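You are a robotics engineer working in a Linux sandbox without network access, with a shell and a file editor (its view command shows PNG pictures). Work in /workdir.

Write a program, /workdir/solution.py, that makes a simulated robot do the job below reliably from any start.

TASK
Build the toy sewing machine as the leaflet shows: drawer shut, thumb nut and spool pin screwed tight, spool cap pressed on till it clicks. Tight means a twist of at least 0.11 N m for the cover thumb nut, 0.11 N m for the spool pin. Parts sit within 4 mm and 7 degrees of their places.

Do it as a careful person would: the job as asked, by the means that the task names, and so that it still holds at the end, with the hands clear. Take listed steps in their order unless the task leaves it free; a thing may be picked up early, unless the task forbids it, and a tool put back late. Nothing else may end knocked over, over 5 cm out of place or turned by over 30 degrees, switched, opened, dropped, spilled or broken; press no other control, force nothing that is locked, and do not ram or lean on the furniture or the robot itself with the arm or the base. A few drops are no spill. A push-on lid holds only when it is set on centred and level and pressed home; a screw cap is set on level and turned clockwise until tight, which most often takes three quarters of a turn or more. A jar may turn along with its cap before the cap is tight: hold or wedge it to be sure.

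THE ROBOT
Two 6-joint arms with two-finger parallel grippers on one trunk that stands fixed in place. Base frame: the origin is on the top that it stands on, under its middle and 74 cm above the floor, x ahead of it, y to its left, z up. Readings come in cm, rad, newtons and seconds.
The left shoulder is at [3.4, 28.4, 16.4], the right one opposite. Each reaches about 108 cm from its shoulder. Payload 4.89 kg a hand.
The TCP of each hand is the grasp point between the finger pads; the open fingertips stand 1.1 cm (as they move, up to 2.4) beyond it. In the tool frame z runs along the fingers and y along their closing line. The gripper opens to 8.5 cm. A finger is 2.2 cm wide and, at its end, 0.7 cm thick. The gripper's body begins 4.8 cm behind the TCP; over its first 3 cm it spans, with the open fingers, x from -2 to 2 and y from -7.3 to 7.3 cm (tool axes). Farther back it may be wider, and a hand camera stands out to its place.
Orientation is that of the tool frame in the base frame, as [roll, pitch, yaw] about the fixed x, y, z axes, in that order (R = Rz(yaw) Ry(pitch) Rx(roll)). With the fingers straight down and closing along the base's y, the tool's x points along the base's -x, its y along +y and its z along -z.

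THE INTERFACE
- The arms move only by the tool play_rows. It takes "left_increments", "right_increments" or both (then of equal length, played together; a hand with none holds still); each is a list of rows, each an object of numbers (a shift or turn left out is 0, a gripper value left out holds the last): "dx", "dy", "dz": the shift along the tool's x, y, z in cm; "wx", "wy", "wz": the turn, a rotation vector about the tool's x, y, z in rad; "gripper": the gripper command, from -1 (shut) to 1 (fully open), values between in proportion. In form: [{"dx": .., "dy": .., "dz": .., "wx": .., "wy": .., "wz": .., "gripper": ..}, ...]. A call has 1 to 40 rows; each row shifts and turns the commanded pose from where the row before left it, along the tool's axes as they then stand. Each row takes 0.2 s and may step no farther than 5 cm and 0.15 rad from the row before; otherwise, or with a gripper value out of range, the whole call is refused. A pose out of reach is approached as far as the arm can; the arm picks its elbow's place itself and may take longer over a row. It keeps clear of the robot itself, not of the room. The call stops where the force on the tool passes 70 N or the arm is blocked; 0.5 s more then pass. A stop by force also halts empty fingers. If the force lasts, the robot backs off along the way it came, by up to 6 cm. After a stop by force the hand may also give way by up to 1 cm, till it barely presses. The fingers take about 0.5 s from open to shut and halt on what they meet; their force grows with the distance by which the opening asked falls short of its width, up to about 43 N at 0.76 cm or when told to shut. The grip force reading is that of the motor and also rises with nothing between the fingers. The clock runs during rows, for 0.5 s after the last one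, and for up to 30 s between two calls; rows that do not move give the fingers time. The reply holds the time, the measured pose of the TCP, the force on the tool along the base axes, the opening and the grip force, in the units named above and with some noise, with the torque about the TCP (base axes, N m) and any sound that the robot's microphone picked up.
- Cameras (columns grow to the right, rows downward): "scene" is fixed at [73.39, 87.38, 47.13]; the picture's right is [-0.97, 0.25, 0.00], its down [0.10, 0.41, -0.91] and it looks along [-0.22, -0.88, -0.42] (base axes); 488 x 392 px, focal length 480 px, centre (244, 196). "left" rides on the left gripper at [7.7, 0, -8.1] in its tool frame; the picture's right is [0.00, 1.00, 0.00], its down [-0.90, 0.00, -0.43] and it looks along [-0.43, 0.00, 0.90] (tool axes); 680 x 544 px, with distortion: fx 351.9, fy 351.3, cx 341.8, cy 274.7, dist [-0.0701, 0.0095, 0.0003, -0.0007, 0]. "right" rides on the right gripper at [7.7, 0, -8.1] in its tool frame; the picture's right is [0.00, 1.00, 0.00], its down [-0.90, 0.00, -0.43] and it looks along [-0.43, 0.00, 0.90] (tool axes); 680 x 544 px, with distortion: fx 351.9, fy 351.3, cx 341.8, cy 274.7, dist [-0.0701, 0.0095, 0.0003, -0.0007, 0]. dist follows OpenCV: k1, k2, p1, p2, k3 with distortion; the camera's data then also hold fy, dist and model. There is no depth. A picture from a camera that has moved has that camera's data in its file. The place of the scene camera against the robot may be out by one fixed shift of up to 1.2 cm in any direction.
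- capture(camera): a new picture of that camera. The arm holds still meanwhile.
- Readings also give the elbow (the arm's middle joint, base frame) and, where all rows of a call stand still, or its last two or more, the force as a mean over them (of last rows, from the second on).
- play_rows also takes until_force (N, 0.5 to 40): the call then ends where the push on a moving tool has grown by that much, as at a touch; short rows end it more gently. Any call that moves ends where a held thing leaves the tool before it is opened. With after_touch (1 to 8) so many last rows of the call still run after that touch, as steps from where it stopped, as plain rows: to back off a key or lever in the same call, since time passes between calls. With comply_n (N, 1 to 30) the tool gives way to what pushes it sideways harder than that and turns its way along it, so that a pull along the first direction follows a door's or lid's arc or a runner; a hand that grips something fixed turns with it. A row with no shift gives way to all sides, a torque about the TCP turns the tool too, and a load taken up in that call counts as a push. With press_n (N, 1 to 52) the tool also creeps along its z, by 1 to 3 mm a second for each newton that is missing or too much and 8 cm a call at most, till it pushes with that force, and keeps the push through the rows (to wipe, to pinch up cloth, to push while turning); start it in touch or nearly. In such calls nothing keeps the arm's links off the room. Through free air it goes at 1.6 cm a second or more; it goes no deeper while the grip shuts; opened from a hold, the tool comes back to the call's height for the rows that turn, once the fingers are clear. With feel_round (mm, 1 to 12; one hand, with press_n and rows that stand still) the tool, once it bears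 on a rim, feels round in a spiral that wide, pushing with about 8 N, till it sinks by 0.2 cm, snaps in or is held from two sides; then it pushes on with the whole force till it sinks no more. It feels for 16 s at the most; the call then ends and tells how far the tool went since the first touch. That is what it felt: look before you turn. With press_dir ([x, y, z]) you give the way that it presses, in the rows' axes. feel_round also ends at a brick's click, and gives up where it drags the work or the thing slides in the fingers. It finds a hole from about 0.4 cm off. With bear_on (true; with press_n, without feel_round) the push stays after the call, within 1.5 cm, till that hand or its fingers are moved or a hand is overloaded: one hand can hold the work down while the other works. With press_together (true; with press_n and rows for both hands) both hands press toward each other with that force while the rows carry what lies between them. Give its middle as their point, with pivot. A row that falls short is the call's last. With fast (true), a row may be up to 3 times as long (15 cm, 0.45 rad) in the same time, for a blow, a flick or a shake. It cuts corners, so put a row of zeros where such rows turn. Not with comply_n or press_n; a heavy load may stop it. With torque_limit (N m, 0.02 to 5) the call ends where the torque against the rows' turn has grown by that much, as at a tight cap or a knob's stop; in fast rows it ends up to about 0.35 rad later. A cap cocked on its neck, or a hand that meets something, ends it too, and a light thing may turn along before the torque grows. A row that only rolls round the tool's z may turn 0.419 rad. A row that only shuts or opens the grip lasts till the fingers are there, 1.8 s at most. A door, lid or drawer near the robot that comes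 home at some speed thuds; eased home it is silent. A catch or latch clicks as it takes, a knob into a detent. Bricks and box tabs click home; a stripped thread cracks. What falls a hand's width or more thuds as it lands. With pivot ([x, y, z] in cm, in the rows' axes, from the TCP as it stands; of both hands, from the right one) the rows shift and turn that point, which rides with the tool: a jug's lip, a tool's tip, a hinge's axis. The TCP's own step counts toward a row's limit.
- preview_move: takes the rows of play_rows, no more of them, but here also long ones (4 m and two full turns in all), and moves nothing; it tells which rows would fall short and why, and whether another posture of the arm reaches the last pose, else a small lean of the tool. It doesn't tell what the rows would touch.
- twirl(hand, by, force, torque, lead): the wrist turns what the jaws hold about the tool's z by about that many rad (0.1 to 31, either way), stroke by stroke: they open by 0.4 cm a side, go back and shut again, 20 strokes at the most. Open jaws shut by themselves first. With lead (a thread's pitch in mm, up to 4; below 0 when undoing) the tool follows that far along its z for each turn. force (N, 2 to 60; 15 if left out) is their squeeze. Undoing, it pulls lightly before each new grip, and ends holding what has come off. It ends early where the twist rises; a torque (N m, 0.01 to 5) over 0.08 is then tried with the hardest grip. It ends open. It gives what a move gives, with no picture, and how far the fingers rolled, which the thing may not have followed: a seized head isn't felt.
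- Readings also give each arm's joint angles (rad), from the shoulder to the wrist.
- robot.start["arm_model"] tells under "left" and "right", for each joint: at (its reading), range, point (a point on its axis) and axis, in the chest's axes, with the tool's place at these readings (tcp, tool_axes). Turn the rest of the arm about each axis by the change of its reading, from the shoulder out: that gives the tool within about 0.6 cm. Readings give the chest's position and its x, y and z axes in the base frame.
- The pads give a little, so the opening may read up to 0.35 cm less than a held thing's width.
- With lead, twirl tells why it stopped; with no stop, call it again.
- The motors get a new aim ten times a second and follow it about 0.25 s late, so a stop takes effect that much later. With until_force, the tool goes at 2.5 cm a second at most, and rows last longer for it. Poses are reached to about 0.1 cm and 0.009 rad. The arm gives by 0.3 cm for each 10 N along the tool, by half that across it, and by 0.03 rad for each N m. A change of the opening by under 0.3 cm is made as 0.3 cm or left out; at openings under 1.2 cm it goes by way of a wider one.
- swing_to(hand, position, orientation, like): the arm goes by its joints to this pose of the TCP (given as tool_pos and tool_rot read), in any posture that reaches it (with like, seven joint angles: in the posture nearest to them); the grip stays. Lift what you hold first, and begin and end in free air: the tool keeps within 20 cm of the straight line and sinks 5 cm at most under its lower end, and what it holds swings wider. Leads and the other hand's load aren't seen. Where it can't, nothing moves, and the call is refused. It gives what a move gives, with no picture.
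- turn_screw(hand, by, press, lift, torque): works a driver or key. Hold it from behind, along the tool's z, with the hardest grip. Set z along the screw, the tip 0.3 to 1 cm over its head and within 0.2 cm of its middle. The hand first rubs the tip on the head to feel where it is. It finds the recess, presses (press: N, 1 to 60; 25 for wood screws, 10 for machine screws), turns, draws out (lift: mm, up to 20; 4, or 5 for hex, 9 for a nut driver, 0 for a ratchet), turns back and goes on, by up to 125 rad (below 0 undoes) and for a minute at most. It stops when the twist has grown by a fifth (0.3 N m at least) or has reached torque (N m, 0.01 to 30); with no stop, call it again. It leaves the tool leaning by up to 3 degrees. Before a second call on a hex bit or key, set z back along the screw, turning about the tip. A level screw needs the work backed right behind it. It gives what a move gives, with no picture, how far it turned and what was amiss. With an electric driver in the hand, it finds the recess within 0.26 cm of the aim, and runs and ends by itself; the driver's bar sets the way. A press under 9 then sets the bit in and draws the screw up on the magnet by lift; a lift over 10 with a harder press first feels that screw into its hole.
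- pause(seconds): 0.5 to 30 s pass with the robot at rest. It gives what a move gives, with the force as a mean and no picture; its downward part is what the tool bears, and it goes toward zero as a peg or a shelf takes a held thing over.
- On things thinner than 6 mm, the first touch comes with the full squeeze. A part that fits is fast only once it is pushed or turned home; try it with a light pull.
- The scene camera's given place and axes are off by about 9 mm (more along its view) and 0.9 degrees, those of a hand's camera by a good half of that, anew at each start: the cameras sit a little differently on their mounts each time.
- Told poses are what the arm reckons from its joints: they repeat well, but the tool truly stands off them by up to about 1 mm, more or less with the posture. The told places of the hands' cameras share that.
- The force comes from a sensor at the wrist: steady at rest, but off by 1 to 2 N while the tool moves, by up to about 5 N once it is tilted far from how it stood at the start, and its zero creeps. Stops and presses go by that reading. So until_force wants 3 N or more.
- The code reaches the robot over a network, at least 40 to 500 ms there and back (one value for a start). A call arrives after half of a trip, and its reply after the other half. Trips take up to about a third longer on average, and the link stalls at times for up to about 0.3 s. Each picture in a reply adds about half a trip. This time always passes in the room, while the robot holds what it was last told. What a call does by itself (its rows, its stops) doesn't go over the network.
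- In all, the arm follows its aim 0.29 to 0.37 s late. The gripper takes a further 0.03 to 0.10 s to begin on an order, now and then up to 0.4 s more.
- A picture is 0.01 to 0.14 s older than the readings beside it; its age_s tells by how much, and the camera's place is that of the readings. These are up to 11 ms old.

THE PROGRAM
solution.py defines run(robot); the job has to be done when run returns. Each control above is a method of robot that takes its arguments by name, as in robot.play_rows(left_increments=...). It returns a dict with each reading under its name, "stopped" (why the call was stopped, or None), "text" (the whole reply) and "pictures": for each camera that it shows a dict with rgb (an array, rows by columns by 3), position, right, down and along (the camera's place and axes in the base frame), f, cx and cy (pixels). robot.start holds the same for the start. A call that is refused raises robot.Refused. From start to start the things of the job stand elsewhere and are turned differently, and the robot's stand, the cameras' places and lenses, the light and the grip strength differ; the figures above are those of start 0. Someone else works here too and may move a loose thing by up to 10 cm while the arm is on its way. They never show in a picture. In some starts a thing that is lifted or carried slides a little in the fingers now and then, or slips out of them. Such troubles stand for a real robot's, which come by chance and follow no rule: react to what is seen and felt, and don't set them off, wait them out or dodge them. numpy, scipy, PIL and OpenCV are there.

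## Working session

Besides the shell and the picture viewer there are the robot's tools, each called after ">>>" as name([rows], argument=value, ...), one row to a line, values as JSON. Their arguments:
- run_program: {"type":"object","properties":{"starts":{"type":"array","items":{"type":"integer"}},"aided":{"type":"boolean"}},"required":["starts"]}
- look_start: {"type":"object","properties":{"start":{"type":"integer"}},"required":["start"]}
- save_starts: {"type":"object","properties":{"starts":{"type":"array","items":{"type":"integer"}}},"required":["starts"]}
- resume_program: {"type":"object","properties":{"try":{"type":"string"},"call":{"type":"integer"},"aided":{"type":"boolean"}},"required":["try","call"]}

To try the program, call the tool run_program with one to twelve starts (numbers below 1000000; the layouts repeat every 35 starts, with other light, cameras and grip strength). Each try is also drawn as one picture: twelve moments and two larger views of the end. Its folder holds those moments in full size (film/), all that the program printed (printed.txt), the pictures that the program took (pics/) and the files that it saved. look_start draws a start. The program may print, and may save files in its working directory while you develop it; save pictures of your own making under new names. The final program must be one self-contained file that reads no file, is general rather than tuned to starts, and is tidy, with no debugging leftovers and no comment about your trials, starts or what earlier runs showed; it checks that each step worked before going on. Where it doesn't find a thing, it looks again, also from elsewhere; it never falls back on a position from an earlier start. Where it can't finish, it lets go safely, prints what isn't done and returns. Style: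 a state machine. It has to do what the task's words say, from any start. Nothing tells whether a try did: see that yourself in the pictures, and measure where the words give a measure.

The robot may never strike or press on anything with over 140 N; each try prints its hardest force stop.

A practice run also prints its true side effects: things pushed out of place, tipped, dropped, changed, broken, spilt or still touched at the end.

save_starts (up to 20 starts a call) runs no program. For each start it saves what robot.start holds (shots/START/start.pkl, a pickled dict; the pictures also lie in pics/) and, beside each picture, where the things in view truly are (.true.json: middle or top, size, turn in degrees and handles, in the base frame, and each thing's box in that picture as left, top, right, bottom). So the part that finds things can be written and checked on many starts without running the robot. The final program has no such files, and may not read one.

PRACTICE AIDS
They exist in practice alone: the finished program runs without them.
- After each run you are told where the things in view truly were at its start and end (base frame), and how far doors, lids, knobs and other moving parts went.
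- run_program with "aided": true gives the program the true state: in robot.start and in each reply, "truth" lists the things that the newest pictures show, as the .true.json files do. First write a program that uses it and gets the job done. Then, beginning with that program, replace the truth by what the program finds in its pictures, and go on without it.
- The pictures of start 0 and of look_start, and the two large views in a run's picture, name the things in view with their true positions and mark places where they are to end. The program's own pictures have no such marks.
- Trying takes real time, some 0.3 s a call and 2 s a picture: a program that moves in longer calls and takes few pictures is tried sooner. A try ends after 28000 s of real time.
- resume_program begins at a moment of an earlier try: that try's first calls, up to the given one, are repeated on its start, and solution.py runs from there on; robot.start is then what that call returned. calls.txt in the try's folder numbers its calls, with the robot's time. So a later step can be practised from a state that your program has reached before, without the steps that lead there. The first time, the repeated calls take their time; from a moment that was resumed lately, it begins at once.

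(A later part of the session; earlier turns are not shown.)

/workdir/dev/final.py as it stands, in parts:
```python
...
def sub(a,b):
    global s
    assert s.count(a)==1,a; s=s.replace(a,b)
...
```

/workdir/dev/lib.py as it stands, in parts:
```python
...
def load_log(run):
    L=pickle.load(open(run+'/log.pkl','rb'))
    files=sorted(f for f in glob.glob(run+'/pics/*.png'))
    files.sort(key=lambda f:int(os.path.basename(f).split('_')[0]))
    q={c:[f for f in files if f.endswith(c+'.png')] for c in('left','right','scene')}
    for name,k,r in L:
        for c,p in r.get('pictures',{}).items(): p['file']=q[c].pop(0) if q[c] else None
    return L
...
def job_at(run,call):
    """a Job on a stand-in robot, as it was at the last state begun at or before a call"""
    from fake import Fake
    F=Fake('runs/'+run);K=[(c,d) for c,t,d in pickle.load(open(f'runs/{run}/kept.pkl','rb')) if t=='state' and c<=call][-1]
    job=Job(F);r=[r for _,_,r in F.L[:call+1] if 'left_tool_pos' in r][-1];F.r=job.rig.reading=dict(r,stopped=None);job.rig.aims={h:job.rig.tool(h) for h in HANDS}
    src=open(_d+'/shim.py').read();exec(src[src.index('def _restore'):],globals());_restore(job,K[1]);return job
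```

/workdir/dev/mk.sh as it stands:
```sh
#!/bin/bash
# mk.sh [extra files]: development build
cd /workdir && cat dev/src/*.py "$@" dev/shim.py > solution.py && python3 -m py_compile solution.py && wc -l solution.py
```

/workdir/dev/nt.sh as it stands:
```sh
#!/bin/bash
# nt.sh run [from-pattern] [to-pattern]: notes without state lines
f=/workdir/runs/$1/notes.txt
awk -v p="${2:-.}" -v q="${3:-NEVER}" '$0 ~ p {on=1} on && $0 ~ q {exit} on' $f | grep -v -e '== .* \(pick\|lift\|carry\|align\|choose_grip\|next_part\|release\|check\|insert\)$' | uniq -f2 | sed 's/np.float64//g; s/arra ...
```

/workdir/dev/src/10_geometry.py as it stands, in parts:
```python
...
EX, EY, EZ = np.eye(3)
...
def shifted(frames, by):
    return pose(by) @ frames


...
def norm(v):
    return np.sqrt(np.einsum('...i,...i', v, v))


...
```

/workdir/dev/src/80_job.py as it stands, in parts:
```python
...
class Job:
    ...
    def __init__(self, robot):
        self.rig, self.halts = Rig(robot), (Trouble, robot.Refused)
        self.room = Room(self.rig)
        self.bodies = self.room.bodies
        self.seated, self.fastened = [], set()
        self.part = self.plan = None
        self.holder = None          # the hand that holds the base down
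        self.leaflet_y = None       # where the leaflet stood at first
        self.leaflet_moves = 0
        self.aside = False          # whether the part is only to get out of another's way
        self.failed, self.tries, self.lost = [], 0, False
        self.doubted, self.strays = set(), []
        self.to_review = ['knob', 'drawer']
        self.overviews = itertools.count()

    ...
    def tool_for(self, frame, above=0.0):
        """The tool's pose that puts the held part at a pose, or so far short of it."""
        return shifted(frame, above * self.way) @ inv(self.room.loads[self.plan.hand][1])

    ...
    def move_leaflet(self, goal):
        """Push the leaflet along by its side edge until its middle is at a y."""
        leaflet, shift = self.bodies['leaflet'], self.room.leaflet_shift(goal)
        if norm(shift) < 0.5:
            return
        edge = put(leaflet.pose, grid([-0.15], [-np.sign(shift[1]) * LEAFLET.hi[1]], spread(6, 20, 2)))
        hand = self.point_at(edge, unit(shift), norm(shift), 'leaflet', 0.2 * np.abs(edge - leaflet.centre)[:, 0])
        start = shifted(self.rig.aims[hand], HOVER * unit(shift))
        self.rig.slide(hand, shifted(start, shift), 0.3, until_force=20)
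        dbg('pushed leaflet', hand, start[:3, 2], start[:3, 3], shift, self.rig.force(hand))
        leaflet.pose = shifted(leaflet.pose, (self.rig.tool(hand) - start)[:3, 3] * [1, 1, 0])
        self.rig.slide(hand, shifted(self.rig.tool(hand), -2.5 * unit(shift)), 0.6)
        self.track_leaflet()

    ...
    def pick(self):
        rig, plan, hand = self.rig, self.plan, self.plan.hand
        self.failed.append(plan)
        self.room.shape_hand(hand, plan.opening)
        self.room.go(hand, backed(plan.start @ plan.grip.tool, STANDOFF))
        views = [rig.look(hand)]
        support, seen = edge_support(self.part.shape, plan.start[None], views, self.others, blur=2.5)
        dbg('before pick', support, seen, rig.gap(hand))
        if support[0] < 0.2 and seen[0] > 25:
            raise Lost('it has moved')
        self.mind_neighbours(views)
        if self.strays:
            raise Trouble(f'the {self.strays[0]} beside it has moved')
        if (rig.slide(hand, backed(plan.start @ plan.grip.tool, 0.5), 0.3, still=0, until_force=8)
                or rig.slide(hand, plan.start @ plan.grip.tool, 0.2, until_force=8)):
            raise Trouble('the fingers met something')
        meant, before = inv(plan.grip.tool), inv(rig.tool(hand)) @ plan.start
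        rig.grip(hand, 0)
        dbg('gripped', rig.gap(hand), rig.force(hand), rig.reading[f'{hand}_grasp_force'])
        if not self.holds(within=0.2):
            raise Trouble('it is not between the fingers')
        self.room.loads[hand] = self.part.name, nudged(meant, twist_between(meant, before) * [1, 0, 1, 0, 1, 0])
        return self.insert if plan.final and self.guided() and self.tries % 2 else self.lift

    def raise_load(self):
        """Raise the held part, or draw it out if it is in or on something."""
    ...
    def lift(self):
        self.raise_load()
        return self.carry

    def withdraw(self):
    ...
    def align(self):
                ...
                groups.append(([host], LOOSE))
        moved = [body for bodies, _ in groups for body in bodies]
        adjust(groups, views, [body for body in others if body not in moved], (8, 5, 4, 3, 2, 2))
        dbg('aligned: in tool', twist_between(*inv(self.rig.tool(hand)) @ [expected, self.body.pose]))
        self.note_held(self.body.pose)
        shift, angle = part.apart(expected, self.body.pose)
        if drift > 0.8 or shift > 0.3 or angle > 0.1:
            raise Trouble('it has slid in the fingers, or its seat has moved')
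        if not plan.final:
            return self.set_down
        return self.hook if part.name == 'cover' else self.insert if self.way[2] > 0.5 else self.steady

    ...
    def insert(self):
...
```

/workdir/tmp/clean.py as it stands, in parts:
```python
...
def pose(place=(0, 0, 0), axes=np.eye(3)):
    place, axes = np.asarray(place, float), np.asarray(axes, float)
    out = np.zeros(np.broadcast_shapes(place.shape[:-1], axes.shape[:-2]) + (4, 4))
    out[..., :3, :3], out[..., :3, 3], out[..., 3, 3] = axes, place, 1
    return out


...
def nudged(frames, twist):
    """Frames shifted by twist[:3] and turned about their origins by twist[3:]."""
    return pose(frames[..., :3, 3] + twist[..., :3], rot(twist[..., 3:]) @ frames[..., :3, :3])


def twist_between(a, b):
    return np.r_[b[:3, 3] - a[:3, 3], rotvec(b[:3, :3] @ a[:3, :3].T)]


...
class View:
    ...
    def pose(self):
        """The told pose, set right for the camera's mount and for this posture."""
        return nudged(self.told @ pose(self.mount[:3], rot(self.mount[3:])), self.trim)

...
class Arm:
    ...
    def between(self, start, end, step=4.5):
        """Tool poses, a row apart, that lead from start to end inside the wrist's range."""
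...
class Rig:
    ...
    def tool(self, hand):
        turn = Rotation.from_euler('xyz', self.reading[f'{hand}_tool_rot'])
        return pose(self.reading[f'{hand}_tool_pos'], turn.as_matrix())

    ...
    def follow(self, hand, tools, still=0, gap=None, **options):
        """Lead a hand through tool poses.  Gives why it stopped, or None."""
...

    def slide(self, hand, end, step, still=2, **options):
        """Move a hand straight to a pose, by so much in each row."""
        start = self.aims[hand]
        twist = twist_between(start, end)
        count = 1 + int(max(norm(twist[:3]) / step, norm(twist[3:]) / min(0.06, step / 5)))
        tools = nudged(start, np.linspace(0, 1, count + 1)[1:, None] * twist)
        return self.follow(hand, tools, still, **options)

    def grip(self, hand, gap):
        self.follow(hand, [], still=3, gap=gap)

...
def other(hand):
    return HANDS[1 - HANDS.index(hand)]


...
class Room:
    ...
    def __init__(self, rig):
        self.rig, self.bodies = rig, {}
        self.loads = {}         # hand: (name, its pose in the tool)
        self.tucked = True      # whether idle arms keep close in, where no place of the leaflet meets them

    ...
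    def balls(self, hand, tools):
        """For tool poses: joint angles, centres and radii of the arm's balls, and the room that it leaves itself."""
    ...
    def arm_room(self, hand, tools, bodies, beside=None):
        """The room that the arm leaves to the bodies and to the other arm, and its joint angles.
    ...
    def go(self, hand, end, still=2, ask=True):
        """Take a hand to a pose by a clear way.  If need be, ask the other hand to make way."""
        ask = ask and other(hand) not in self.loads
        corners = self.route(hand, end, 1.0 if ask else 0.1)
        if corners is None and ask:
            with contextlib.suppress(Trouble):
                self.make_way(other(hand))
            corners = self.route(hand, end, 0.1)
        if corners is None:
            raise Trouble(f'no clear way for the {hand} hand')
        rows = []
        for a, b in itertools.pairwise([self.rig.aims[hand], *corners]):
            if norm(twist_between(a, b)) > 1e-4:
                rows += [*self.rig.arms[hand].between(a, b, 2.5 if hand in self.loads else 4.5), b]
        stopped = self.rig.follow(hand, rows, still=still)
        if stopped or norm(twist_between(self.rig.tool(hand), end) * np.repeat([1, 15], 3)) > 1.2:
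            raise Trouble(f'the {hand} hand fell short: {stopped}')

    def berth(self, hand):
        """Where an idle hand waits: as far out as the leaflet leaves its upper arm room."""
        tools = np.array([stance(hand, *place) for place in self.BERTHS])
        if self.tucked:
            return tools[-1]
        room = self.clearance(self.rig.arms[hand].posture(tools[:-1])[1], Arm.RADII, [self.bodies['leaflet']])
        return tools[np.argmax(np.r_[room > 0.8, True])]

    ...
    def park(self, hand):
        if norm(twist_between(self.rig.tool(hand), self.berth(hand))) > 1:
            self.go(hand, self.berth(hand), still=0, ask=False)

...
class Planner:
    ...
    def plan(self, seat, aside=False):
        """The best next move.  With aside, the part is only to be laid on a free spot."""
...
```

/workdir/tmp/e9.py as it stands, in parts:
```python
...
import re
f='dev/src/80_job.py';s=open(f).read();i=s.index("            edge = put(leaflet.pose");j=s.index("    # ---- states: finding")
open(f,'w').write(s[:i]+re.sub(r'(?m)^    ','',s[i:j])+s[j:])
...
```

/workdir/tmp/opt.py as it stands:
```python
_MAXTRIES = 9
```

>>> run_program(starts=[4,5,10,16], aided=true)

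```text
start 4: the program ran to its end; ended at 2194 s after 692 calls; force stops 0; side effects: none; picture: runs/027_start4/film.png
truly, at the start (base frame, cm): toy drawer middle [61.4, -32.7, 2.0], turned 106.0 degrees; toy bobbin middle [37.6, 22.0, 1.6], turned -88.0 degrees; toy needle plate middle [59.5, -15.0, 2.2], turned 90.0 degrees; toy thimble middle [47.1, 20.4, 2.1], turned 103.0 degrees; toy pincushion middle [35.7, 13.0, 2.5], turned -66.0 degrees; toy pillar middle [53.0, 21.1, 4.9], turned -151.0 degrees; tension knob middle [57.4, 36.5, 4.0], turned 90.0 degrees; toy arm middle [32.2, -26.8, 3.2], turned -63.0 degrees; handwheel shaft middle [52.0, -19.9, 4.1], turned 90.0 degrees; top cover middle [44.1, -21.1, 1.7], turned 96.0 degrees; needle bar middle [39.0, 32.4, 6.0], turned 90.0 degrees; presser bar middle [39.0, 37.6, 6.7], turned 90.0 degrees; toy spool middle [67.0, 34.4, 1.5], turned -92.0 degrees; cover thumb nut middle [34.8, 4.4, 1.7], turned 45.0 degrees; spool pin middle [65.0, 19.5, 1.2], turned 26.0 degrees; spool cap middle [60.1, 9.6, 1.7], turned -141.0 degrees
truly, at the end (base frame, cm): toy drawer middle [48.8, 6.2, 2.6], turned 92.0 degrees; toy needle plate middle [45.3, -1.5, 4.9], turned -88.0 degrees; toy thimble middle [49.3, 6.1, 5.5], turned 78.0 degrees; toy pincushion middle [41.0, 5.9, 5.9], turned -79.0 degrees; toy pillar middle [44.9, 12.5, 8.3], turned 91.0 degrees; tension knob middle [47.0, 12.6, 8.2], turned 93.0 degrees; toy arm middle [45.0, 5.4, 12.9], turned 91.0 degrees; handwheel shaft middle [45.7, 9.6, 13.2], turned 91.0 degrees; top cover middle [45.0, 8.0, 14.7], turned 91.0 degrees; needle bar middle [45.9, -2.7, 11.8], turned -26.0 degrees; presser bar middle [44.4, -0.4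, 11.1], turned 52.0 degrees; toy spool middle [43.9, 11.4, 19.8], turned -170.0 degrees; cover thumb nut middle [44.0, 5.0, 16.1], turned 41.0 degrees; spool pin middle [43.9, 11.5, 19.1], turned -38.0 degrees; spool cap middle [43.9, 11.5, 22.8], turned -119.0 degrees
The sewing machine is built.
calls 693 cpu 138

start 5: the program ran to its end; ended at 2243 s after 779 calls; force stops 0; side effects: none; picture: runs/027_start5/film.png
truly, at the start (base frame, cm): toy drawer middle [64.7, -12.2, 1.7], turned 148.0 degrees; toy bobbin middle [41.7, 5.2, 1.6], turned 145.0 degrees; toy needle plate middle [59.5, -30.0, 2.2], turned 90.0 degrees; toy thimble middle [32.9, -3.4, 0.9], turned 88.0 degrees; toy pincushion middle [45.2, 18.4, 2.5], turned -127.0 degrees; toy pillar middle [59.1, 27.4, 4.9], turned -57.0 degrees; tension knob middle [57.4, 21.5, 4.0], turned 90.0 degrees; toy arm middle [29.5, -40.7, 3.5], turned 141.0 degrees; handwheel shaft middle [55.2, -46.1, 2.2], turned -58.0 degrees; top cover middle [45.5, -38.0, 1.7], turned 90.0 degrees; needle bar middle [39.0, 17.4, 6.0], turned 90.0 degrees; presser bar middle [39.0, 22.6, 6.7], turned 90.0 degrees; toy spool middle [44.1, 31.9, 1.5], turned 179.0 degrees; cover thumb nut middle [33.8, 12.1, 1.3], turned 143.0 degrees; spool pin middle [38.6, 28.3, 2.2], turned -142.0 degrees; spool cap middle [56.8, -14.1, 1.7], turned -8.0 degrees
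truly, at the end (base frame, cm): toy drawer middle [48.4, -8.6, 2.6], turned 94.0 degrees; toy needle plate middle [45.2, -16.3, 4.9], turned -86.0 degrees; toy thimble middle [48.9, -8.6, 5.5], turned 63.0 degrees; toy pincushion middle [40.6, -9.2, 5.9], turned 117.0 degrees; toy pillar middle [44.2, -2.4, 8.3], turned 94.0 degrees; tension knob middle [46.5, -2.2, 8.1], turned 96.0 degrees; toy arm middle [44.7, -9.5, 12.9], turned 94.0 degrees; handwheel shaft middle [45.2, -5.2, 13.2], turned 93.0 degrees; top cover middle [44.5, -6.8, 14.7], turned 93.0 degrees; needle bar middle [45.9, -17.5, 11.8], turned 70.0 degrees; presser bar middle [44.4, -15.3, 11.1], turned 61.0 degrees; toy spool middle [43.3, -3.5, 19.8], turned -72.0 degrees; cover thumb nut middle [43.7, -10.0, 16.1], turned -27.0 degrees; spool pin middle [43.3, -3.5, 19.1], turned -42.0 degrees; spool cap middle [43.3, -3.5, 22.8], turned -4.0 degrees
bobbin: it has moved
pin: it did not come away
The sewing machine is built.
calls 780 cpu 173

start 10: the program ran to its end; ended at 2292 s after 802 calls; force stops 0; side effects: none; picture: runs/027_start10/film.png
truly, at the start (base frame, cm): toy drawer middle [62.8, -28.9, 2.0], turned -116.0 degrees; toy bobbin middle [61.9, 27.9, 1.6], turned -105.0 degrees; toy needle plate middle [59.5, -20.0, 2.2], turned 90.0 degrees; toy thimble middle [31.8, 33.3, 1.0], turned -92.0 degrees; toy pincushion middle [43.7, 36.0, 2.5], turned -160.0 degrees; toy pillar middle [39.5, 18.0, 4.9], turned 90.0 degrees; tension knob middle [57.4, 31.5, 4.0], turned 90.0 degrees; toy arm middle [38.5, -25.6, 4.6], turned 90.0 degrees; handwheel shaft middle [52.0, -24.9, 4.1], turned 90.0 degrees; top cover middle [45.5, -28.0, 1.7], turned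 90.0 degrees; needle bar middle [39.0, 27.4, 6.0], turned 90.0 degrees; presser bar middle [39.0, 32.6, 6.7], turned 90.0 degrees; toy spool middle [45.4, 16.7, 3.2], turned -87.0 degrees; cover thumb nut middle [54.9, 12.6, 1.7], turned 87.0 degrees; spool pin middle [53.5, 20.2, 2.2], turned 120.0 degrees; spool cap middle [62.3, 2.6, 1.7], turned -10.0 degrees
truly, at the end (base frame, cm): toy drawer middle [48.9, 0.8, 2.6], turned 91.0 degrees; toy needle plate middle [45.2, -6.8, 4.9], turned 91.0 degrees; toy thimble middle [49.3, 0.8, 5.5], turned -138.0 degrees; toy pincushion middle [41.0, 0.6, 5.9], turned 43.0 degrees; toy pillar middle [45.0, 7.2, 8.3], turned 92.0 degrees; tension knob middle [47.1, 7.2, 8.2], turned 90.0 degrees; toy arm middle [45.1, 0.1, 12.9], turned 90.0 degrees; handwheel shaft middle [45.8, 4.4, 13.2], turned 90.0 degrees; top cover middle [45.1, 2.8, 14.7], turned 91.0 degrees; needle bar middle [45.8, -8.0, 11.8], turned 66.0 degrees; presser bar middle [44.4, -5.7, 11.1], turned 35.0 degrees; toy spool middle [44.0, 6.2, 19.8], turned -115.0 degrees; cover thumb nut middle [44.1, -0.3, 16.1], turned -75.0 degrees; spool pin middle [44.0, 6.2, 19.1], turned -17.0 degrees; spool cap middle [44.0, 6.2, 22.8], turned 110.0 degrees
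cap: it has moved
plate: the right hand fell short: stopped in row 4 (right hand): the held thing left the tool; the commanded pose is now the measured one
pin: it did not come away
The sewing machine is built.
calls 803 cpu 176

start 16: the program ran to its end; ended at 1241 s after 400 calls; force stops 0; side effects: toy pillar is still touched; picture: runs/027_start16/film.png
truly, at the start (base frame, cm): toy drawer middle [63.4, 0.8, 2.1], turned -131.0 degrees; toy bobbin middle [33.8, 28.8, 1.2], turned 46.0 degrees; toy needle plate middle [59.5, -10.0, 2.2], turned 90.0 degrees; toy thimble middle [41.7, 45.9, 2.1], turned 95.0 degrees; toy pincushion middle [63.4, 35.9, 2.5], turned -135.0 degrees; toy pillar middle [28.8, 34.4, 2.5], turned -33.0 degrees; tension knob middle [57.4, 41.5, 4.0], turned 90.0 degrees; toy arm middle [38.5, -15.6, 4.6], turned 90.0 degrees; handwheel shaft middle [61.8, -29.2, 1.7], turned 32.0 degrees; top cover middle [48.2, -16.5, 1.7], turned -94.0 degrees; needle bar middle [39.0, 37.4, 6.0], turned 90.0 degrees; presser bar middle [39.0, 42.6, 6.7], turned 90.0 degrees; toy spool middle [61.8, 51.0, 1.5], turned 170.0 degrees; cover thumb nut middle [34.6, 5.4, 1.7], turned 51.0 degrees; spool pin middle [62.0, 26.4, 2.2], turned -156.0 degrees; spool cap middle [59.0, 17.2, 1.7], turned -158.0 degrees
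truly, at the end (base frame, cm): toy drawer middle [49.3, 10.4, 2.6], turned 89.0 degrees; toy needle plate middle [45.3, 3.1, 4.9], turned 89.0 degrees; toy thimble middle [49.8, 10.4, 5.5], turned -8.0 degrees; toy pincushion middle [41.5, 10.7, 5.9], turned -180.0 degrees; toy pillar middle [45.7, 17.1, 11.2], turned 89.0 degrees; tension knob middle [57.6, 41.5, 4.0], turned 85.0 degrees; toy arm middle [38.5, -15.6, 4.6], turned 90.0 degrees; handwheel shaft middle [61.8, -29.2, 1.7], turned 32.0 degrees; top cover middle [48.2, -16.4, 1.7], turned -94.0 degrees; needle bar middle [39.0, 37.4, 6.0], turned 90.0 degrees; presser bar middle [39.0, 42.6, 6.7], turned 90.0 degrees; toy spool middle [61.8, 51.0, 1.5], turned 170.0 degrees; cover thumb nut middle [34.6, 5.4, 1.7], turned 51.0 degrees; spool pin middle [62.1, 26.4, 2.2], turned -156.0 degrees; spool cap middle [59.0, 17.2, 1.7], turned -158.0 degrees; toy machine bed middle [45.5, 10.1, 8.8], turned 89.0 degrees
pillar: it does not go into its seat
pillar: it does not go into its seat
pillar: it does not go into its seat
pillar: it does not go into its seat
pillar: it does not go into its seat
pillar: it does not go into its seat
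pillar: it does not go into its seat
pillar: it does not go into its seat
pillar: it sticks short of its seat
dev stop
calls 401 cpu 112
```

```bash
cd /workdir; dev/nt.sh 027_start16 'pillar' | head -120
```

```text
[68] neighbour pillar 2 .44
[68] plan left True 5.57 1.56 2.04 2.84 [-.95 .22 -.17 .20 .12 -.97 ] [-.31 .80 .5 -.18 .46 -.86]
[71] before pick [.73] [49.] 2.88
[71] neighbour pillar 1 .47
[74] gripped 2.09 [-.06 -.62 .3 ] 27.10
[79] look: no way right
[82] machine .54 [ .01 -.03 -.00]
[82] held [.41 .41 .41] 3
[82] aligned: in tool [-.01 .01 -.00 -.00 -.01 -.00]
[83] advance 1.80 [1.78 .01 .00] [-.6 1.07 -.08]
[84] advance 1.40 [1.38 .09 .00] [-.81 1.01 .44]
[85] >> {'until_force': 5} r8 TOUCH F [-.8, 1.4, .4] gap 2.09
[85] advance .50 [.94 .07 .00] [-.8 1.4 .4]
[86] >> {'press_n': 5, 'feel_round': 2.5} went: [-.03, -.02, -.94] / r3 it sank and bears again, or is held from two sides F [-.6, 1.4, .8] gap 2.09
[86] felt [-.03 .04 .00] [-1.53 1.84 3.35]
[93] machine .59 [-.03 .03 .00]
[93] check [.51 .53 .52] .02 .04 .00
[93] == drawer locate
[99] located .47 .07 .03 [61.55 2.22 1.51] tilt 78.72
[99] neighbour plate 2 .60
[99] plan left True 1.63 .64 4.90 6.90 [-.76 .64 -.06 -.06 -.17 -.98] [ .96 .00 -.25 -.25 -. -.96]
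[102] before pick [.56] [177.] 6.88
[105] gripped 4.88 [.64 .4 .42] 27.10
[113] machine .59 [ .05 -.04 -.00]
[113] held [.40 .40 .40] 3
[113] aligned: in tool [ .04 .03 .04 -.02 -.01 .00]
[113] == drawer steady
[117] steadied [[-4.52 -6.10 4.35]] [-2.79 -2.43 13.08]
[118] advance 6.70 [6.76 .06 .00] [ .69 .69 -.25]
[119] advance 6.30 [6.32 .04 .00] [ .8 .87 -.36]
[120] >> {'until_force': 5} r7 TOUCH F [1.9, .8, -.6] gap 4.88
[120] advance 5.40 [6.02 .04 .00] [ 1.9 .8 -.6]
[121] >> {'press_n': 5, 'feel_round': 2.5} went: [-3.8, -.05, .13] / r3 it sank and bears again, or is held from two sides F [2.3, 1.0, -1.0] gap 4.88
[121] felt [2.19 .19 .02] [ 3.28 1.01 -.63]
[124] == drawer push
[128] pushed 2.19 2.30 [ 4.02 .38 -.25]
[133] machine .57 [-.07 .05 .00]
[133] check [.31 .31 .32] -.00 .02 .00
[133] == plate locate
[140] located .67 .07 .01 [59.48 -9.96 1.72] tilt .13
[140] plan right True .94 .52 4.80 6.80 [-.00 -1. .00 .00 -.00 -1. ] [ .00 -1. -. . . -1. ]
[144] before pick [.72] [110.] 6.84
[147] gripped 4.81 [-.09 -.06 2.04] 27.20
[155] machine .60 [-.03 .00 . ]
[155] held [.62 .63 .62] 3
[155] aligned: in tool [ .03 .05 -.02 .00 -.00 -.00]
[156] advance 1.50 [1.52 .04 .00] [ .67 -.32 -.72]
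[157] advance 1.10 [1.10 .04 .00] [ .07 -.55 -.89]
[158] advance .20 [.22 .03 .00] [ .47 .31 -.53]
[159] advance 0 [.04 .02 .00] [ .26 -.24 .91]
[166] machine .64 [ .04 -.02 -.00]
[166] check [.63 .63 .63] .01 .02 .00
[166] == pincushion locate
[172] located .34 .05 .02 [63.38 35.96 1.06] tilt 2.77
[172] neighbour thimble 1 .70
[172] neighbour knob 1 .42
[172] neighbour pin 2 .31
[172] neighbour cap 1 .57
[172] plan left True 1.44 .90 3.25 5.25 [-.67 -.73 -.01 -.02 .04 -.99] [-.99 -.05 -. . . -1. ]
[176] before pick [.59] [90.] 5.33
[176] neighbour knob 1 .40
[176] neighbour pin 1 .37
[179] gripped 3.24 [.08 .47 .58] 26.60
[188] machine .57 [-.01 .00 . ]
[188] held [.42 .42 .41] 3
[188] aligned: in tool [ .10 -.11 -.01 .03 .09 . ]
[189] advance 1.70 [1.79 .06 .00] [ .4 -.18 -.25]
[190] advance 1.30 [1.34 .05 .00] [ .17 -.12 -.31]
[191] >> {'until_force': 5} r7 TOUCH F [.0, -.8, .2] gap 3.24
[191] advance .40 [.97 .01 .00] [ . -.8 .2]
[192] >> {'press_n': 5, 'feel_round': 2.5} went: [.0, .01, -.8] / r3 it sank and bears again, or is held from two sides F [.7, .0, .6] gap 3.24
[192] felt [.16 .01 .01] [-1.06 .29 3.23]
[193] >> {'until_force': 5} r4 TOUCH F [.5, -.1, .3] gap 3.24
[193] advance 0 [.17 .01 .00] [-.66 1.04 4.57]
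[200] machine .58 [-.01 .06 -.00]
[200] check [.37 .41 .39] -.03 .03 .00
[200] == thimble locate
[206] located .55 .11 .02 [41.69 45.89 1.12] tilt .16
[206] neighbour needle bar 1 .40
[206] plan left True 2.04 .85 1.88 3.88 [-.00 -.96 .26 -.00 -.26 -.96] [-.94 .19 .25 -.25 .05 -.96]
[209] before pick [.69] [77.] 3.80
[209] neighbour presser bar 1 .18
[212] gripped 1.87 [ 1.43 .14 -.07] 27.00
[220] machine .51 [ .04 -.05 .00]
[220] held [.41 .40 .41 ] 3
[220] aligned: in tool [-.05 -.03 -.02 -. .02 -. ]
[221] advance 2.20 [2.19 .04 .00] [ .98 1. -.18]
[222] advance 1.80 [1.79 .03 .00] [ .88 1.31 -.17]
[223] advance .90 [.90 .06 .00] [ .92 1.47 -.4 ]
[224] advance 0 [.11 .05 .00] [.94 .77 2.42]
[231] machine .51 [-.02 -.00 . ]
[231] check [.44 .46 .46] .10 .03 .00
[231] == pillar locate
[237] located .46 .05 .01 [32.63 34.69 2.53] tilt 90.12
[237] neighbour needle bar 1 .40
[237] plan left False 3.69 .38 4.20 6.20 [-.96 -.08 .25 -.25 -.01 -.96] [ .48 .83 .25 .12 .22 -.96]
[240] before pick [.65] [117.] 6.19
[243] gripped 4.19 [.91 1.27 .35] 27.00
[249] held [.60 .60 .60] 2
[249] aligned: in tool [ .01 .05 -.07 .00 -.00 -.00]
[249] == pillar set_down
[253] == pillar locate
[260] located .48 .04 .00 [58.03 1.64 3.53] tilt 90.19
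[260] neighbour cap 1 .51
[260] plan left True 2.18 .37 4.20 6.20 [ .35 .60 -.71 -.35 -.61 -.70] [ .00 .70 .70 .00 .70 -.70]
[263] before pick [.70] [108.] 6.28
[263] neighbour cap 1 .57
[266] gripped 4.19 [ 2.58 1.82 -.46] 27.00
[271] look: no way right
[274] machine .56 [.04 .01 .00]
[274] held [.58 .58 .58] 3
[274] aligned: in tool [ .05 .03 .00 -. .01 -.00]
[275] advance 12.90 [12.88 .06 .00] [-.86 .49 -.5 ]
[276] advance 12.50 [12.50 .02 .00] [-1.32 .3 -.47]
[277] advance 11.60 [11.63 .04 .00] [-1.14 .47 -.87]
[278] >> {'until_force': 5} left hand out of reach, approached as far as the arm can: row 27 (row 27: the arm would meet the other arm; short by .3 cm and .0 rad) F [-1.4, 1.0, -1.2] gap 4.19
[278] advance 1.10 [3.07 .07 .00] [-1.4 1. -1.2]
[279] >> {'press_n': 5, 'feel_round': 2.5} left hand out of reach, approached as far as the arm can: row 1, 2, 3 (row 1: the arm would meet the robot's body; short by .0 cm and .0 rad) F [-1.6, .8, -1.3] gap 4.19
[279] felt [3.07 .07 .00] [-1.28 1. -1.09]
[279] TROUBLE it does not go into its seat
```

View /workdir/runs/027_start16/film.png

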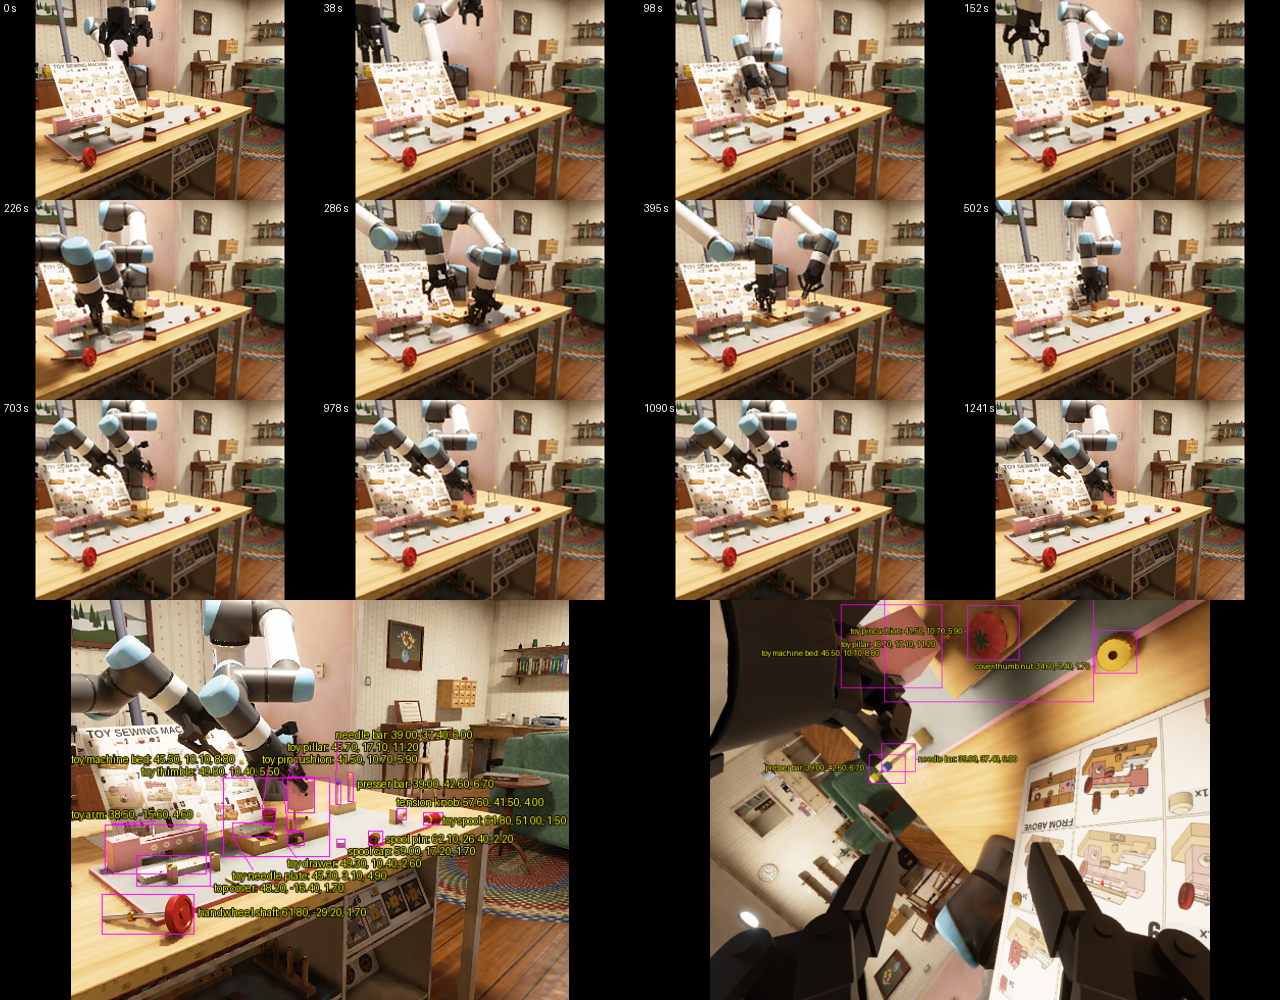

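```bash
cd /workdir && grep -c "meet the" runs/02[1-7]*/notes.txt | grep -v ":0"; grep -h "out of reach" runs/02[1-7]*/notes.txt | sed 's/.*(row [0-9]*: //; s/;.*//' | sort | uniq -c; grep -n "def job_at" -A16 dev/*.py | cut -c1-220; cat > tmp/t50.py <<'EOF'
import sys;sys.path.insert(0,'dev')
from t_plan import *
job=job_at('runs/027_start16',279)
if isinstance(job,tuple): job=job[0]
room,rig=job.room,job.rig
T=shifted(rig.tool('left'),np.arange(-3,10)[:,None]*EZ)
print(room.arm_room('left',T,[])[0].round(1))
_,c,r,_=room.balls('left',T[3:4]);_,c2,r2,_=room.balls('right',rig.tool('right')[None])
d=norm(c[0][:,None]-c2[0])-r[:,None]-r2
print(d.min(),np.unravel_index(d.argmin(),d.shape))
EOF
python3 tmp/t50.py; dev/nt.sh 027_start16 '^.279' | sed -n 1,60p | cut -c1-200
```

```text
runs/021_start13/notes.txt:2
runs/027_start16/notes.txt:20
      9 the arm would meet the other arm
     13 the arm would meet the robot's body
dev/lib.py:80:def job_at(run,call):
dev/lib.py-81-    """a Job on a stand-in robot, as it was at the last state begun at or before a call"""
dev/lib.py-82-    from fake import Fake
dev/lib.py-83-    F=Fake('runs/'+run);K=[(c,d) for c,t,d in pickle.load(open(f'runs/{run}/kept.pkl','rb')) if t=='state' and c<=call][-1]
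dev/lib.py-84-    job=Job(F);r=[r for _,_,r in F.L[:call+1] if 'left_tool_pos' in r][-1];F.r=job.rig.reading=dict(r,stopped=None);job.rig.aims={h:job.rig.tool(h) for h in HANDS}
dev/lib.py-85-    src=open(_d+'/shim.py').read();exec(src[src.index('def _restore'):],globals());_restore(job,K[1]);return job
[279] >> {'press_n': 5, 'feel_round': 2.5} left hand out of reach, approached as far as the arm can: row 1, 2, 3 (row 1: the arm would meet the robot's body; short by .0 cm and .0 rad) F [-1.6, .8, -1
[279] felt [3.07 .07 .00] [-1.28 1. -1.09]
[279] TROUBLE it does not go into its seat
[279] == pillar recover
[279] == pillar withdraw
[281] plan left True .77 0 4.20 6.20 [ .00 .70 .70 -.00 .70 -.70] [ .00 .71 .70 .00 .70 -.71]
[285] look: no way right
[288] machine .59 [.02 .01 . ]
[288] held [.58 .58 .58] 3
[288] aligned: in tool [ .02 -.02 .03 . .00 .00]
[289] advance 12.90 [12.93 .05 .00] [-.79 .92 -.83]
[290] advance 12.50 [12.57 .07 .00] [-1.37 .68 -.49]
[291] advance 11.60 [11.63 .02 .00] [-1.14 .24 -.91]
[292] >> {'until_force': 5} r25 TOUCH F [-1.1, .9, -1.1] gap 4.19
[292] advance 1.10 [3.73 .09 .00] [-1.1 .9 -1.1]
[293] >> {'press_n': 5, 'feel_round': 2.5} left hand out of reach, approached as far as the arm can: row 3 (row 3: the arm would meet the robot's body; short by .0 cm and .0 rad) F [-1.0, .4, -.6] gap
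[293] felt [3.05 .04 .00] [-1.26 .34 -.72]
[294] advance 0 [3.05 .02 .00] [-1.35 .52 -.83]
[295] >> {'press_n': 5, 'feel_round': 2.5} left hand out of reach, approached as far as the arm can: row 1, 2, 3 (row 1: the arm would meet the robot's body; short by .0 cm and .0 rad) F [-1.6, .4, -.
[295] felt [3.05 .02 .00] [-1.36 .5 -.78]
[295] TROUBLE it does not go into its seat
[295] == pillar recover
[295] == pillar withdraw
[297] plan left True .77 0 4.20 6.20 [ .01 .71 .7 .00 .7 -.71] [ .00 .71 .69 .00 .69 -.71]
[301] look: no way right
[304] machine .57 [ .07 -.00 -.00]
[304] held [.58 .59 .59] 3
[304] aligned: in tool [-.00 .04 .01 .00 .00 .00]
[305] advance 12.90 [12.88 .02 .00] [-1.37 .8 -1.1 ]
[306] advance 12.50 [12.50 .03 .00] [-1.51 .97 -.66]
[307] advance 11.60 [11.60 .03 .00] [-1.16 .76 -.79]
[308] >> {'until_force': 5} left hand out of reach, approached as far as the arm can: row 27 (row 27: the arm would meet the other arm; short by .3 cm and .0 rad) F [-2.2, 2.7, .2] gap 4.19
[308] advance 1.10 [3.08 .10 .00] [-2.2 2.7 .2]
[309] >> {'press_n': 5, 'feel_round': 2.5} left hand out of reach, approached as far as the arm can: row 1, 2, 3 (row 1: the arm would meet the robot's body; short by .0 cm and .0 rad) F [-2.5, 2.5, .
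[309] felt [3.09 .11 .00] [-2.63 2.56 -.18]
[309] TROUBLE it does not go into its seat
[309] == pillar recover
[309] == pillar withdraw
[311] plan left True .75 0 4.20 6.20 [ .00 .71 .69 .00 .69 -.71] [ .01 .72 .69 .00 .69 -.72 ]
[315] look: no way right
[318] machine .53 [ .07 -.05 -.00]
[318] held [.58 .58 .58] 3
[318] aligned: in tool [ .01 .00 -.00 -.00 .00 -.00]
[319] advance 12.90 [12.80 .07 .00] [-1.36 1.06 -.84]
[320] advance 12.50 [12.47 .07 .00] [-1.38 1.01 -.37]
[321] advance 11.60 [11.58 .06 .00] [-1.93 .96 -1.01]
[322] >> {'until_force': 5} left hand out of reach, approached as far as the arm can: row 26 (row 26: the arm would meet the other arm; short by .3 cm and .0 rad) F [-1.4, 1.6, -1.0] gap 4.19
[322] advance 1.10 [2.92 .05 .00] [-1.4 1.6 -1. ]
[323] >> {'press_n': 5, 'feel_round': 2.5} left hand out of reach, approached as far as the arm can: row 1, 2, 3 (row 1: the arm would meet the robot's body; short by .0 cm and .0 rad) F [-1.1, 1.3, -
[323] felt [2.71 .04 .00] [-1.19 1.35 -.73]
[324] advance 0 [2.71 .01 .00] [-1.18 1.2 -.64]
[325] >> {'press_n': 5, 'feel_round': 2.5} left hand out of reach, approached as far as the arm can: row 1, 2, 3 (row 1: the arm would meet the robot's body; short by .0 cm and .0 rad) F [-1.3, 1.3, -
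[325] felt [2.7 .00 .00] [-1.18 1.2 -.7 ]
[325] TROUBLE it does not go into its seat
[325] == pillar recover
[325] == pillar withdraw
[327] plan left True .74 0 4.20 6.20 [ .00 .71 .69 .00 .69 -.71] [ .01 .72 .69 .01 .69 -.72]
[331] look: no way right
[334] machine .57 [ .02 -.00 .00]
[334] held [.59 .59 .59 ] 3Traceback (most recent call last):
  File "/workdir/tmp/t50.py", line 3, in <module>
    job=job_at('runs/027_start16',279)
  File "/workdir/dev/lib.py", line 83, in job_at
    F=Fake('runs/'+run);K=[(c,d) for c,t,d in pickle.load(open(f'runs/{run}/kept.pkl','rb')) if t=='state' and c<=call][-1]
  File "/workdir/dev/fake.py", line 7, in __init__
    s.L=load_log(run);s.start=s.L[0][2];s.r=dict(s.start);s.pics={h:[r['pictures'][h] for n,k,r in s.L if n=='capture' and k['camera']==h] for h in HANDS};s.rows=0
        ~~~~~~~~^^^^^
  File "/workdir/dev/lib.py", line 38, in load_log
    L=pickle.load(open(run+'/log.pkl','rb'))
                  ~~~~^^^^^^^^^^^^^^^^^^^^^
FileNotFoundError: [Errno 2] No such file or directory: 'runs/runs/027_start16/log.pkl'
```

```bash
cd /workdir && cat > tmp/t50.py <<'EOF'
import sys;sys.path.insert(0,'dev')
from t_plan import *
L=load_log('runs/027_start16')
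for call,(n,k,r) in enumerate(L):
  if 'would meet the other' in r.get('text',''):
    job=job_at('027_start16',call)
    room,rig=job.room,job.rig
    T=shifted(rig.tool('left'),np.arange(-3,10)[:,None]*EZ)
    print(call,room.arm_room('left',T,[])[0].round(1))
    _,c,r,_=room.balls('left',T[3:4]);_,c2,r2,_=room.balls('right',rig.tool('right')[None])
    d=norm(c[0][:,None]-c2[0])-r[:,None]-r2
    print(d.min(),np.unravel_index(d.argmin(),d.shape))
EOF
python3 tmp/t50.py; for r in 4 5 10; do grep -c "look: no way" runs/027_start$r/notes.txt; done;  dev/nt.sh 027_start5 'pin locate' 'needle bar locate'| cut -c1-200;  dev/nt.sh 027_start10 'pin locate' 'needle bar locate'| cut -c1-200
```

```text
278 [-4.6 -3.9 -3.2 -2.4 -1.6 -0.8  0.   0.2  0.   0.1  0.2  0.5  0.9]
-0.88942263460866 (np.int64(27), np.int64(40))
308 [-4.5 -3.9 -3.1 -2.3 -1.5 -0.7  0.1  0.2  0.1  0.1  0.3  0.6  1. ]
-0.8034878694671774 (np.int64(27), np.int64(40))
322 [-4.6 -3.9 -3.1 -2.3 -1.6 -0.8  0.1  0.2  0.1  0.2  0.3  0.6  1. ]
-0.834049377573685 (np.int64(29), np.int64(40))
338 [-4.7 -4.  -3.3 -2.5 -1.7 -0.9 -0.   0.2  0.1  0.1  0.3  0.6  1. ]
-0.9633743842715519 (np.int64(29), np.int64(40))
352 [-4.6 -3.9 -3.1 -2.4 -1.6 -0.7  0.1  0.  -0.   0.1  0.3  0.6  1. ]
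-0.8632487571904925 (np.int64(29), np.int64(40))
368 [-4.6 -4.  -3.2 -2.4 -1.7 -0.8  0.   0.2  0.1  0.1  0.3  0.6  1. ]
-0.9320342064966076 (np.int64(29), np.int64(40))
382 [-4.5 -3.8 -3.  -2.3 -1.5 -0.7  0.2  0.2  0.1  0.2  0.4  0.7  1.1]
-0.7686042857990434 (np.int64(29), np.int64(40))
1
1
3
[539] == pin locate
[547] located .34 .22 .03 [40.74 25.26 2.27] tilt 87.83
[547] neighbour spool 2 .43
[547] plan left False 6.33 2.02 .58 2.58 [-.64 .62 -.45 .10 -.50 -.85] [-.25 -.43 .86 -.43 -.75 -.5 ]
[550] before pick [.60] [135.] 2.55
[550] neighbour spool 1 .45
[553] gripped .59 [-.62 . -1.05] 31.20
[554] >> {'until_force': 15} r7 the held thing left the tool F [-.5, -.6, -1.5] gap .00
[554] TROUBLE it did not come away
[554] == pin recover
[556] == pin search
[564] find_near pin [([36.98, 28.13, 2.22])]
[564] == pin locate
[570] located .37 .07 .00 [38.59 24.82 2.26] tilt 89.50
[570] neighbour spool 1 .43
[570] plan left False 7.20 2.13 .58 2.58 [ .47 -.56 .67 .14 -.71 -.68] [ .35 .61 -.70 -.35 -.61 -.70]
[573] before pick [.41] [127.] 2.60
[573] neighbour spool 1 .40
[576] gripped .59 [-.46 -.25 -1.56] 30.70
[583] held [.35 .35 .35] 2
[583] aligned: in tool [-.02 -.02 -.03 -.00 .00 .00]
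[583] == pin set_down
[587] == pin locate
[594] located .44 .05 .00 [48.11 17.00 1.05] tilt .07
[594] plan right True 1.14 .72 2.46 4.46 [-.69 -.71 -. .00 -.00 -1. ] [-.22 -.97 -. . . -1. ]
[598] before pick [.36] [135.] 4.51
[601] gripped 2.49 [-.7 .87 .39] 32.40
[609] machine .65 [ .01 -.03 -.00]
[609] held [.28 .29 .30] 3
[609] aligned: in tool [-.01 -.05 -.07 .00 -.02 . ]
[610] advance 1.90 [1.87 .14 .00] [-.79 .66 -.03]
[611] advance 1.50 [1.53 .09 .00] [-.8 .56 -.23]
[612] advance .70 [.74 .02 .00] [-2.05 1.39 .61]
[612] == pin screw
[616] >> twirl {'hand': 'right', 'by': 25, 'force': 25, 'torque': .16, 'lead': 1.5} fingers rolled: 19.19 / strokes: 7 F [-1.1, .9, -.1] gap 3.81
[616] twirled [-.07 -.02 -.35] [-1.17 .8 .01]
[617] >> twirl {'hand': 'right', 'by': 25, 'force': 25, 'torque': .16, 'lead': 1.5} fingers rolled: 15.70 / strokes: 6 F [-1.1, .9, -.1] gap 3.76
[617] twirled [-.07 -.00 -.69] [-.96 .92 -.11]
[618] >> twirl {'hand': 'right', 'by': 25, 'force': 25, 'torque': .16, 'lead': 1.5} fingers rolled: 2.28 / strokes: 3 / stopped: the twist at the wrist rose to the torque asked for F [-1.1, 1.1, -.1] 
[618] twirled [-.11 .01 -.77] [-1.11 1.1 -.04]
[619] >> twirl {'hand': 'right', 'by': 25, 'force': 25, 'torque': .16, 'lead': 1.5} fingers rolled: .01 / strokes: 2 / stopped: the twist at the wrist rose to the torque asked for F [-.7, 1.1, -.3] ga
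[619] twirled [-.12 .00 -.74] [-.82 1.14 -.34]
[625] machine .50 [-.09 .08 .00]
[625] check [.36 .36 .36] .06 .01 .00
[545] == pin locate
[551] located .33 .10 .01 [56.59 22.00 2.17] tilt 87.87
[551] neighbour spool 1 .50
[551] plan left False 5.97 1.31 2.46 4.46 [-.76 -.43 -.46 .40 .23 -.88] [-.25 -.43 .86 -.43 -.75 -.5 ]
[555] before pick [.51] [135.] 4.47
[558] gripped 2.47 [ .5 -.78 .64] 24.40
[559] >> {'until_force': 15} r6 the held thing left the tool F [.2, -.1, -.8] gap .00
[559] TROUBLE it did not come away
[559] == pin recover
[561] == pin search
[569] find_near pin [([53.15, 20.60, 2.14])]
[569] == pin locate
[575] located .25 .17 .01 [56.29 22.54 2.29] tilt 89.73
[575] neighbour spool 2 .50
[575] plan left False 7.98 .55 2.46 4.46 [ .84 .52 -.00 -.00 -.00 -1. ] [-.5 -.86 -. . . -1. ]
[578] before pick [.46] [121.] 4.47
[581] gripped 2.47 [.02 .3 .13] 23.70
[587] held [.41 .41 .41] 2
[587] aligned: in tool [-.11 .04 .15 . .00 .00]
[587] == pin set_down
[591] == pin locate
[597] located .33 .14 .00 [58.05 12.62 2.24] tilt 90.11
[597] plan left False 6.22 1.17 2.46 4.46 [ .35 .61 -.70 -.35 -.61 -.70] [-.61 -.35 .70 -.61 -.35 -.70]
[600] before pick [.45] [103.] 4.45
[600] neighbour spool 1 .54
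[603] gripped 2.44 [1.45 1.05 .28] 23.30
[609] held [.23 .27 .28] 2
[609] aligned: in tool [ .00 -.07 .06 -.00 -.00 -.00]
[609] == pin set_down
[613] == pin locate
[619] located .39 .10 .00 [50.98 24.05 1.06 ] tilt .10
[619] neighbour spool 2 .49
[619] plan left True 1.14 .72 2.46 4.46 [-.73 .68 .00 -.00 .00 -1. ] [-.20 .97 . -. . -1. ]
[622] before pick [.45] [135.] 4.47
[622] neighbour spool 1 .64
[625] gripped 2.44 [ .01 -.12 .84] 23.70
[634] machine .53 [ .01 .01 -.00]
[634] held [.33 .33 .34] 3
[634] aligned: in tool [-.07 -.05 -.04 -. -.02 -. ]
[635] advance 1.90 [1.87 .02 .00] [.13 .14 .56]
[636] advance 1.50 [1.48 .02 .00] [.01 .08 .98]
[637] advance .70 [.76 .03 .00] [-1.05 1.37 .73]
[637] == pin screw
[641] >> twirl {'hand': 'left', 'by': 25, 'force': 25, 'torque': .16, 'lead': 1.5} fingers rolled: 17.45 / strokes: 7 F [.4, .0, -.1] gap 3.77
[641] twirled [-.16 .11 -.16] [.58 .26 .18]
[642] >> twirl {'hand': 'left', 'by': 25, 'force': 25, 'torque': .16, 'lead': 1.5} fingers rolled: 15.70 / strokes: 6 F [.5, .2, .2] gap 3.77
[642] twirled [-.22 .14 -.36] [ .65 -.03 .16]
[643] >> twirl {'hand': 'left', 'by': 25, 'force': 25, 'torque': .16, 'lead': 1.5} fingers rolled: 4.38 / strokes: 4 / stopped: the twist at the wrist rose to the torque asked for F [.4, -.1, .3] gap 
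[643] twirled [-.16 .12 -.45] [.29 .02 .29]
[644] >> twirl {'hand': 'left', 'by': 25, 'force': 25, 'torque': .16, 'lead': 1.5} fingers rolled: .0 / strokes: 2 / stopped: the twist at the wrist rose to the torque asked for F [.4, -.3, .4] gap 3.
[644] twirled [-.16 .12 -.44] [ .3 -.23 .27]
[650] machine .57 [-.07 .21 .01]
[650] check [.41 .43 .41] .05 .02 .00
```

```bash
cd /workdir && python3 - <<'EOF'
from dev.ed import *
import re
sub(60,"""        self.tucked = True ""","""        self.holder = None      # the hand that holds the base down
        self.tucked = True """)
sub(60,"""        ask = ask and other(hand) not in self.loads
""","""        ask = ask and self.idle(other(hand))
""")
sub(60,"""    def berth(self, hand):""","""    def clear_line(self, hand, end):
        \"\"\"Send the other hand away if it is idle and stands in the straight way to a pose.\"\"\"
        line = self.rig.arms[hand].between(self.rig.tool(hand), end, 1.5)
        if self.idle(other(hand)) and self.arm_room(hand, line, [])[0].min() < 0.6:
            with contextlib.suppress(Trouble):
                self.park(other(hand))

    def slide(self, hand, end, step, **options):
        \"\"\"Move a hand straight to a pose, by so much in each row.  Gives why it stopped, or None.\"\"\"
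        self.clear_line(hand, end)
        start = self.rig.aims[hand]
        twist = twist_between(start, end)
        count = 1 + int(max(norm(twist[:3]) / step, norm(twist[3:]) / min(0.06, step / 5)))
        tools = nudged(start, np.linspace(0, 1, count + 1)[1:, None] * twist)
        return self.rig.follow(hand, tools, **{'still': 2, **options})

    def idle(self, hand):
        return hand not in self.loads and hand != self.holder

    def berth(self, hand):""")
sub(60,"def slide(self, hand, end, step, **options):","def slide(self, hand, end, step, still=2, **options):")
sub(60,"**{'still': 2, **options})","still, **options)")
between(40,"    def slide(self","    def grip(self","")
f='dev/src/80_job.py';s=open(f).read()
s=s.replace("self.rig.slide(","self.room.slide(").replace(" rig.slide("," self.room.slide(").replace("(rig.slide(","(self.room.slide(")
s=s.replace("        self.holder = None          # the hand that holds the base down\n","").replace("self.holder","self.room.holder")
open(f,'w').write(s)
sub(80,"""        if not plan.final:
            return self.set_down
""","""        self.room.clear_line(hand, self.tool_for(plan.end))
        if not plan.final:
            return self.set_down
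""")
sub(80,"""        self.raise_load()
        return self.choose_grip
""","""        self.raise_load()
        return self.choose_grip if self.tries % 4 else self.put_back
""")
EOF
grep -n "slide(" dev/src/*.py | grep -v "room.slide"; grep -n "holder\b" dev/src/80_job.py; python3 dev/final.py tmp/clean.py; dev/mk.sh tmp/opt.py
```

```text
dev/src/60_room.py:158:    def slide(self, hand, end, step, still=2, **options):
491:        self.room.holder = self.reach_out(touches(
494:        if self.room.holder:
495:            self.room.slide(self.room.holder, shifted(self.rig.aims[self.room.holder], (0.1 - HOVER) * EZ), 0.2, until_force=5)
496:            self.rig.press(self.room.holder, -EZ, 20, 8, bear_on=True)
497:            dbg('steadied', put(inv(self.bodies['base'].pose), self.rig.tool(self.room.holder)[None, :3, 3]), self.rig.force(self.room.holder))
523:            force = 5 if self.room.holder or self.way[2] > 0.5 else 3.2
533:        if self.room.holder or self.way[2] > 0.5:
592:        if self.room.holder:
593:            self.room.slide(self.room.holder, shifted(self.rig.tool(self.room.holder), STANDOFF * EZ), 0.4)
594:        self.room.holder = None
long 2243 121 or self.room.slide(hand, self.tool_for(self.seat(), self.par
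long 2342 127 self.room.slide(self.room.holder, shifted(self.rig.aims[self
unused in adjust {'value'}
2557 lines
2649 solution.py
```

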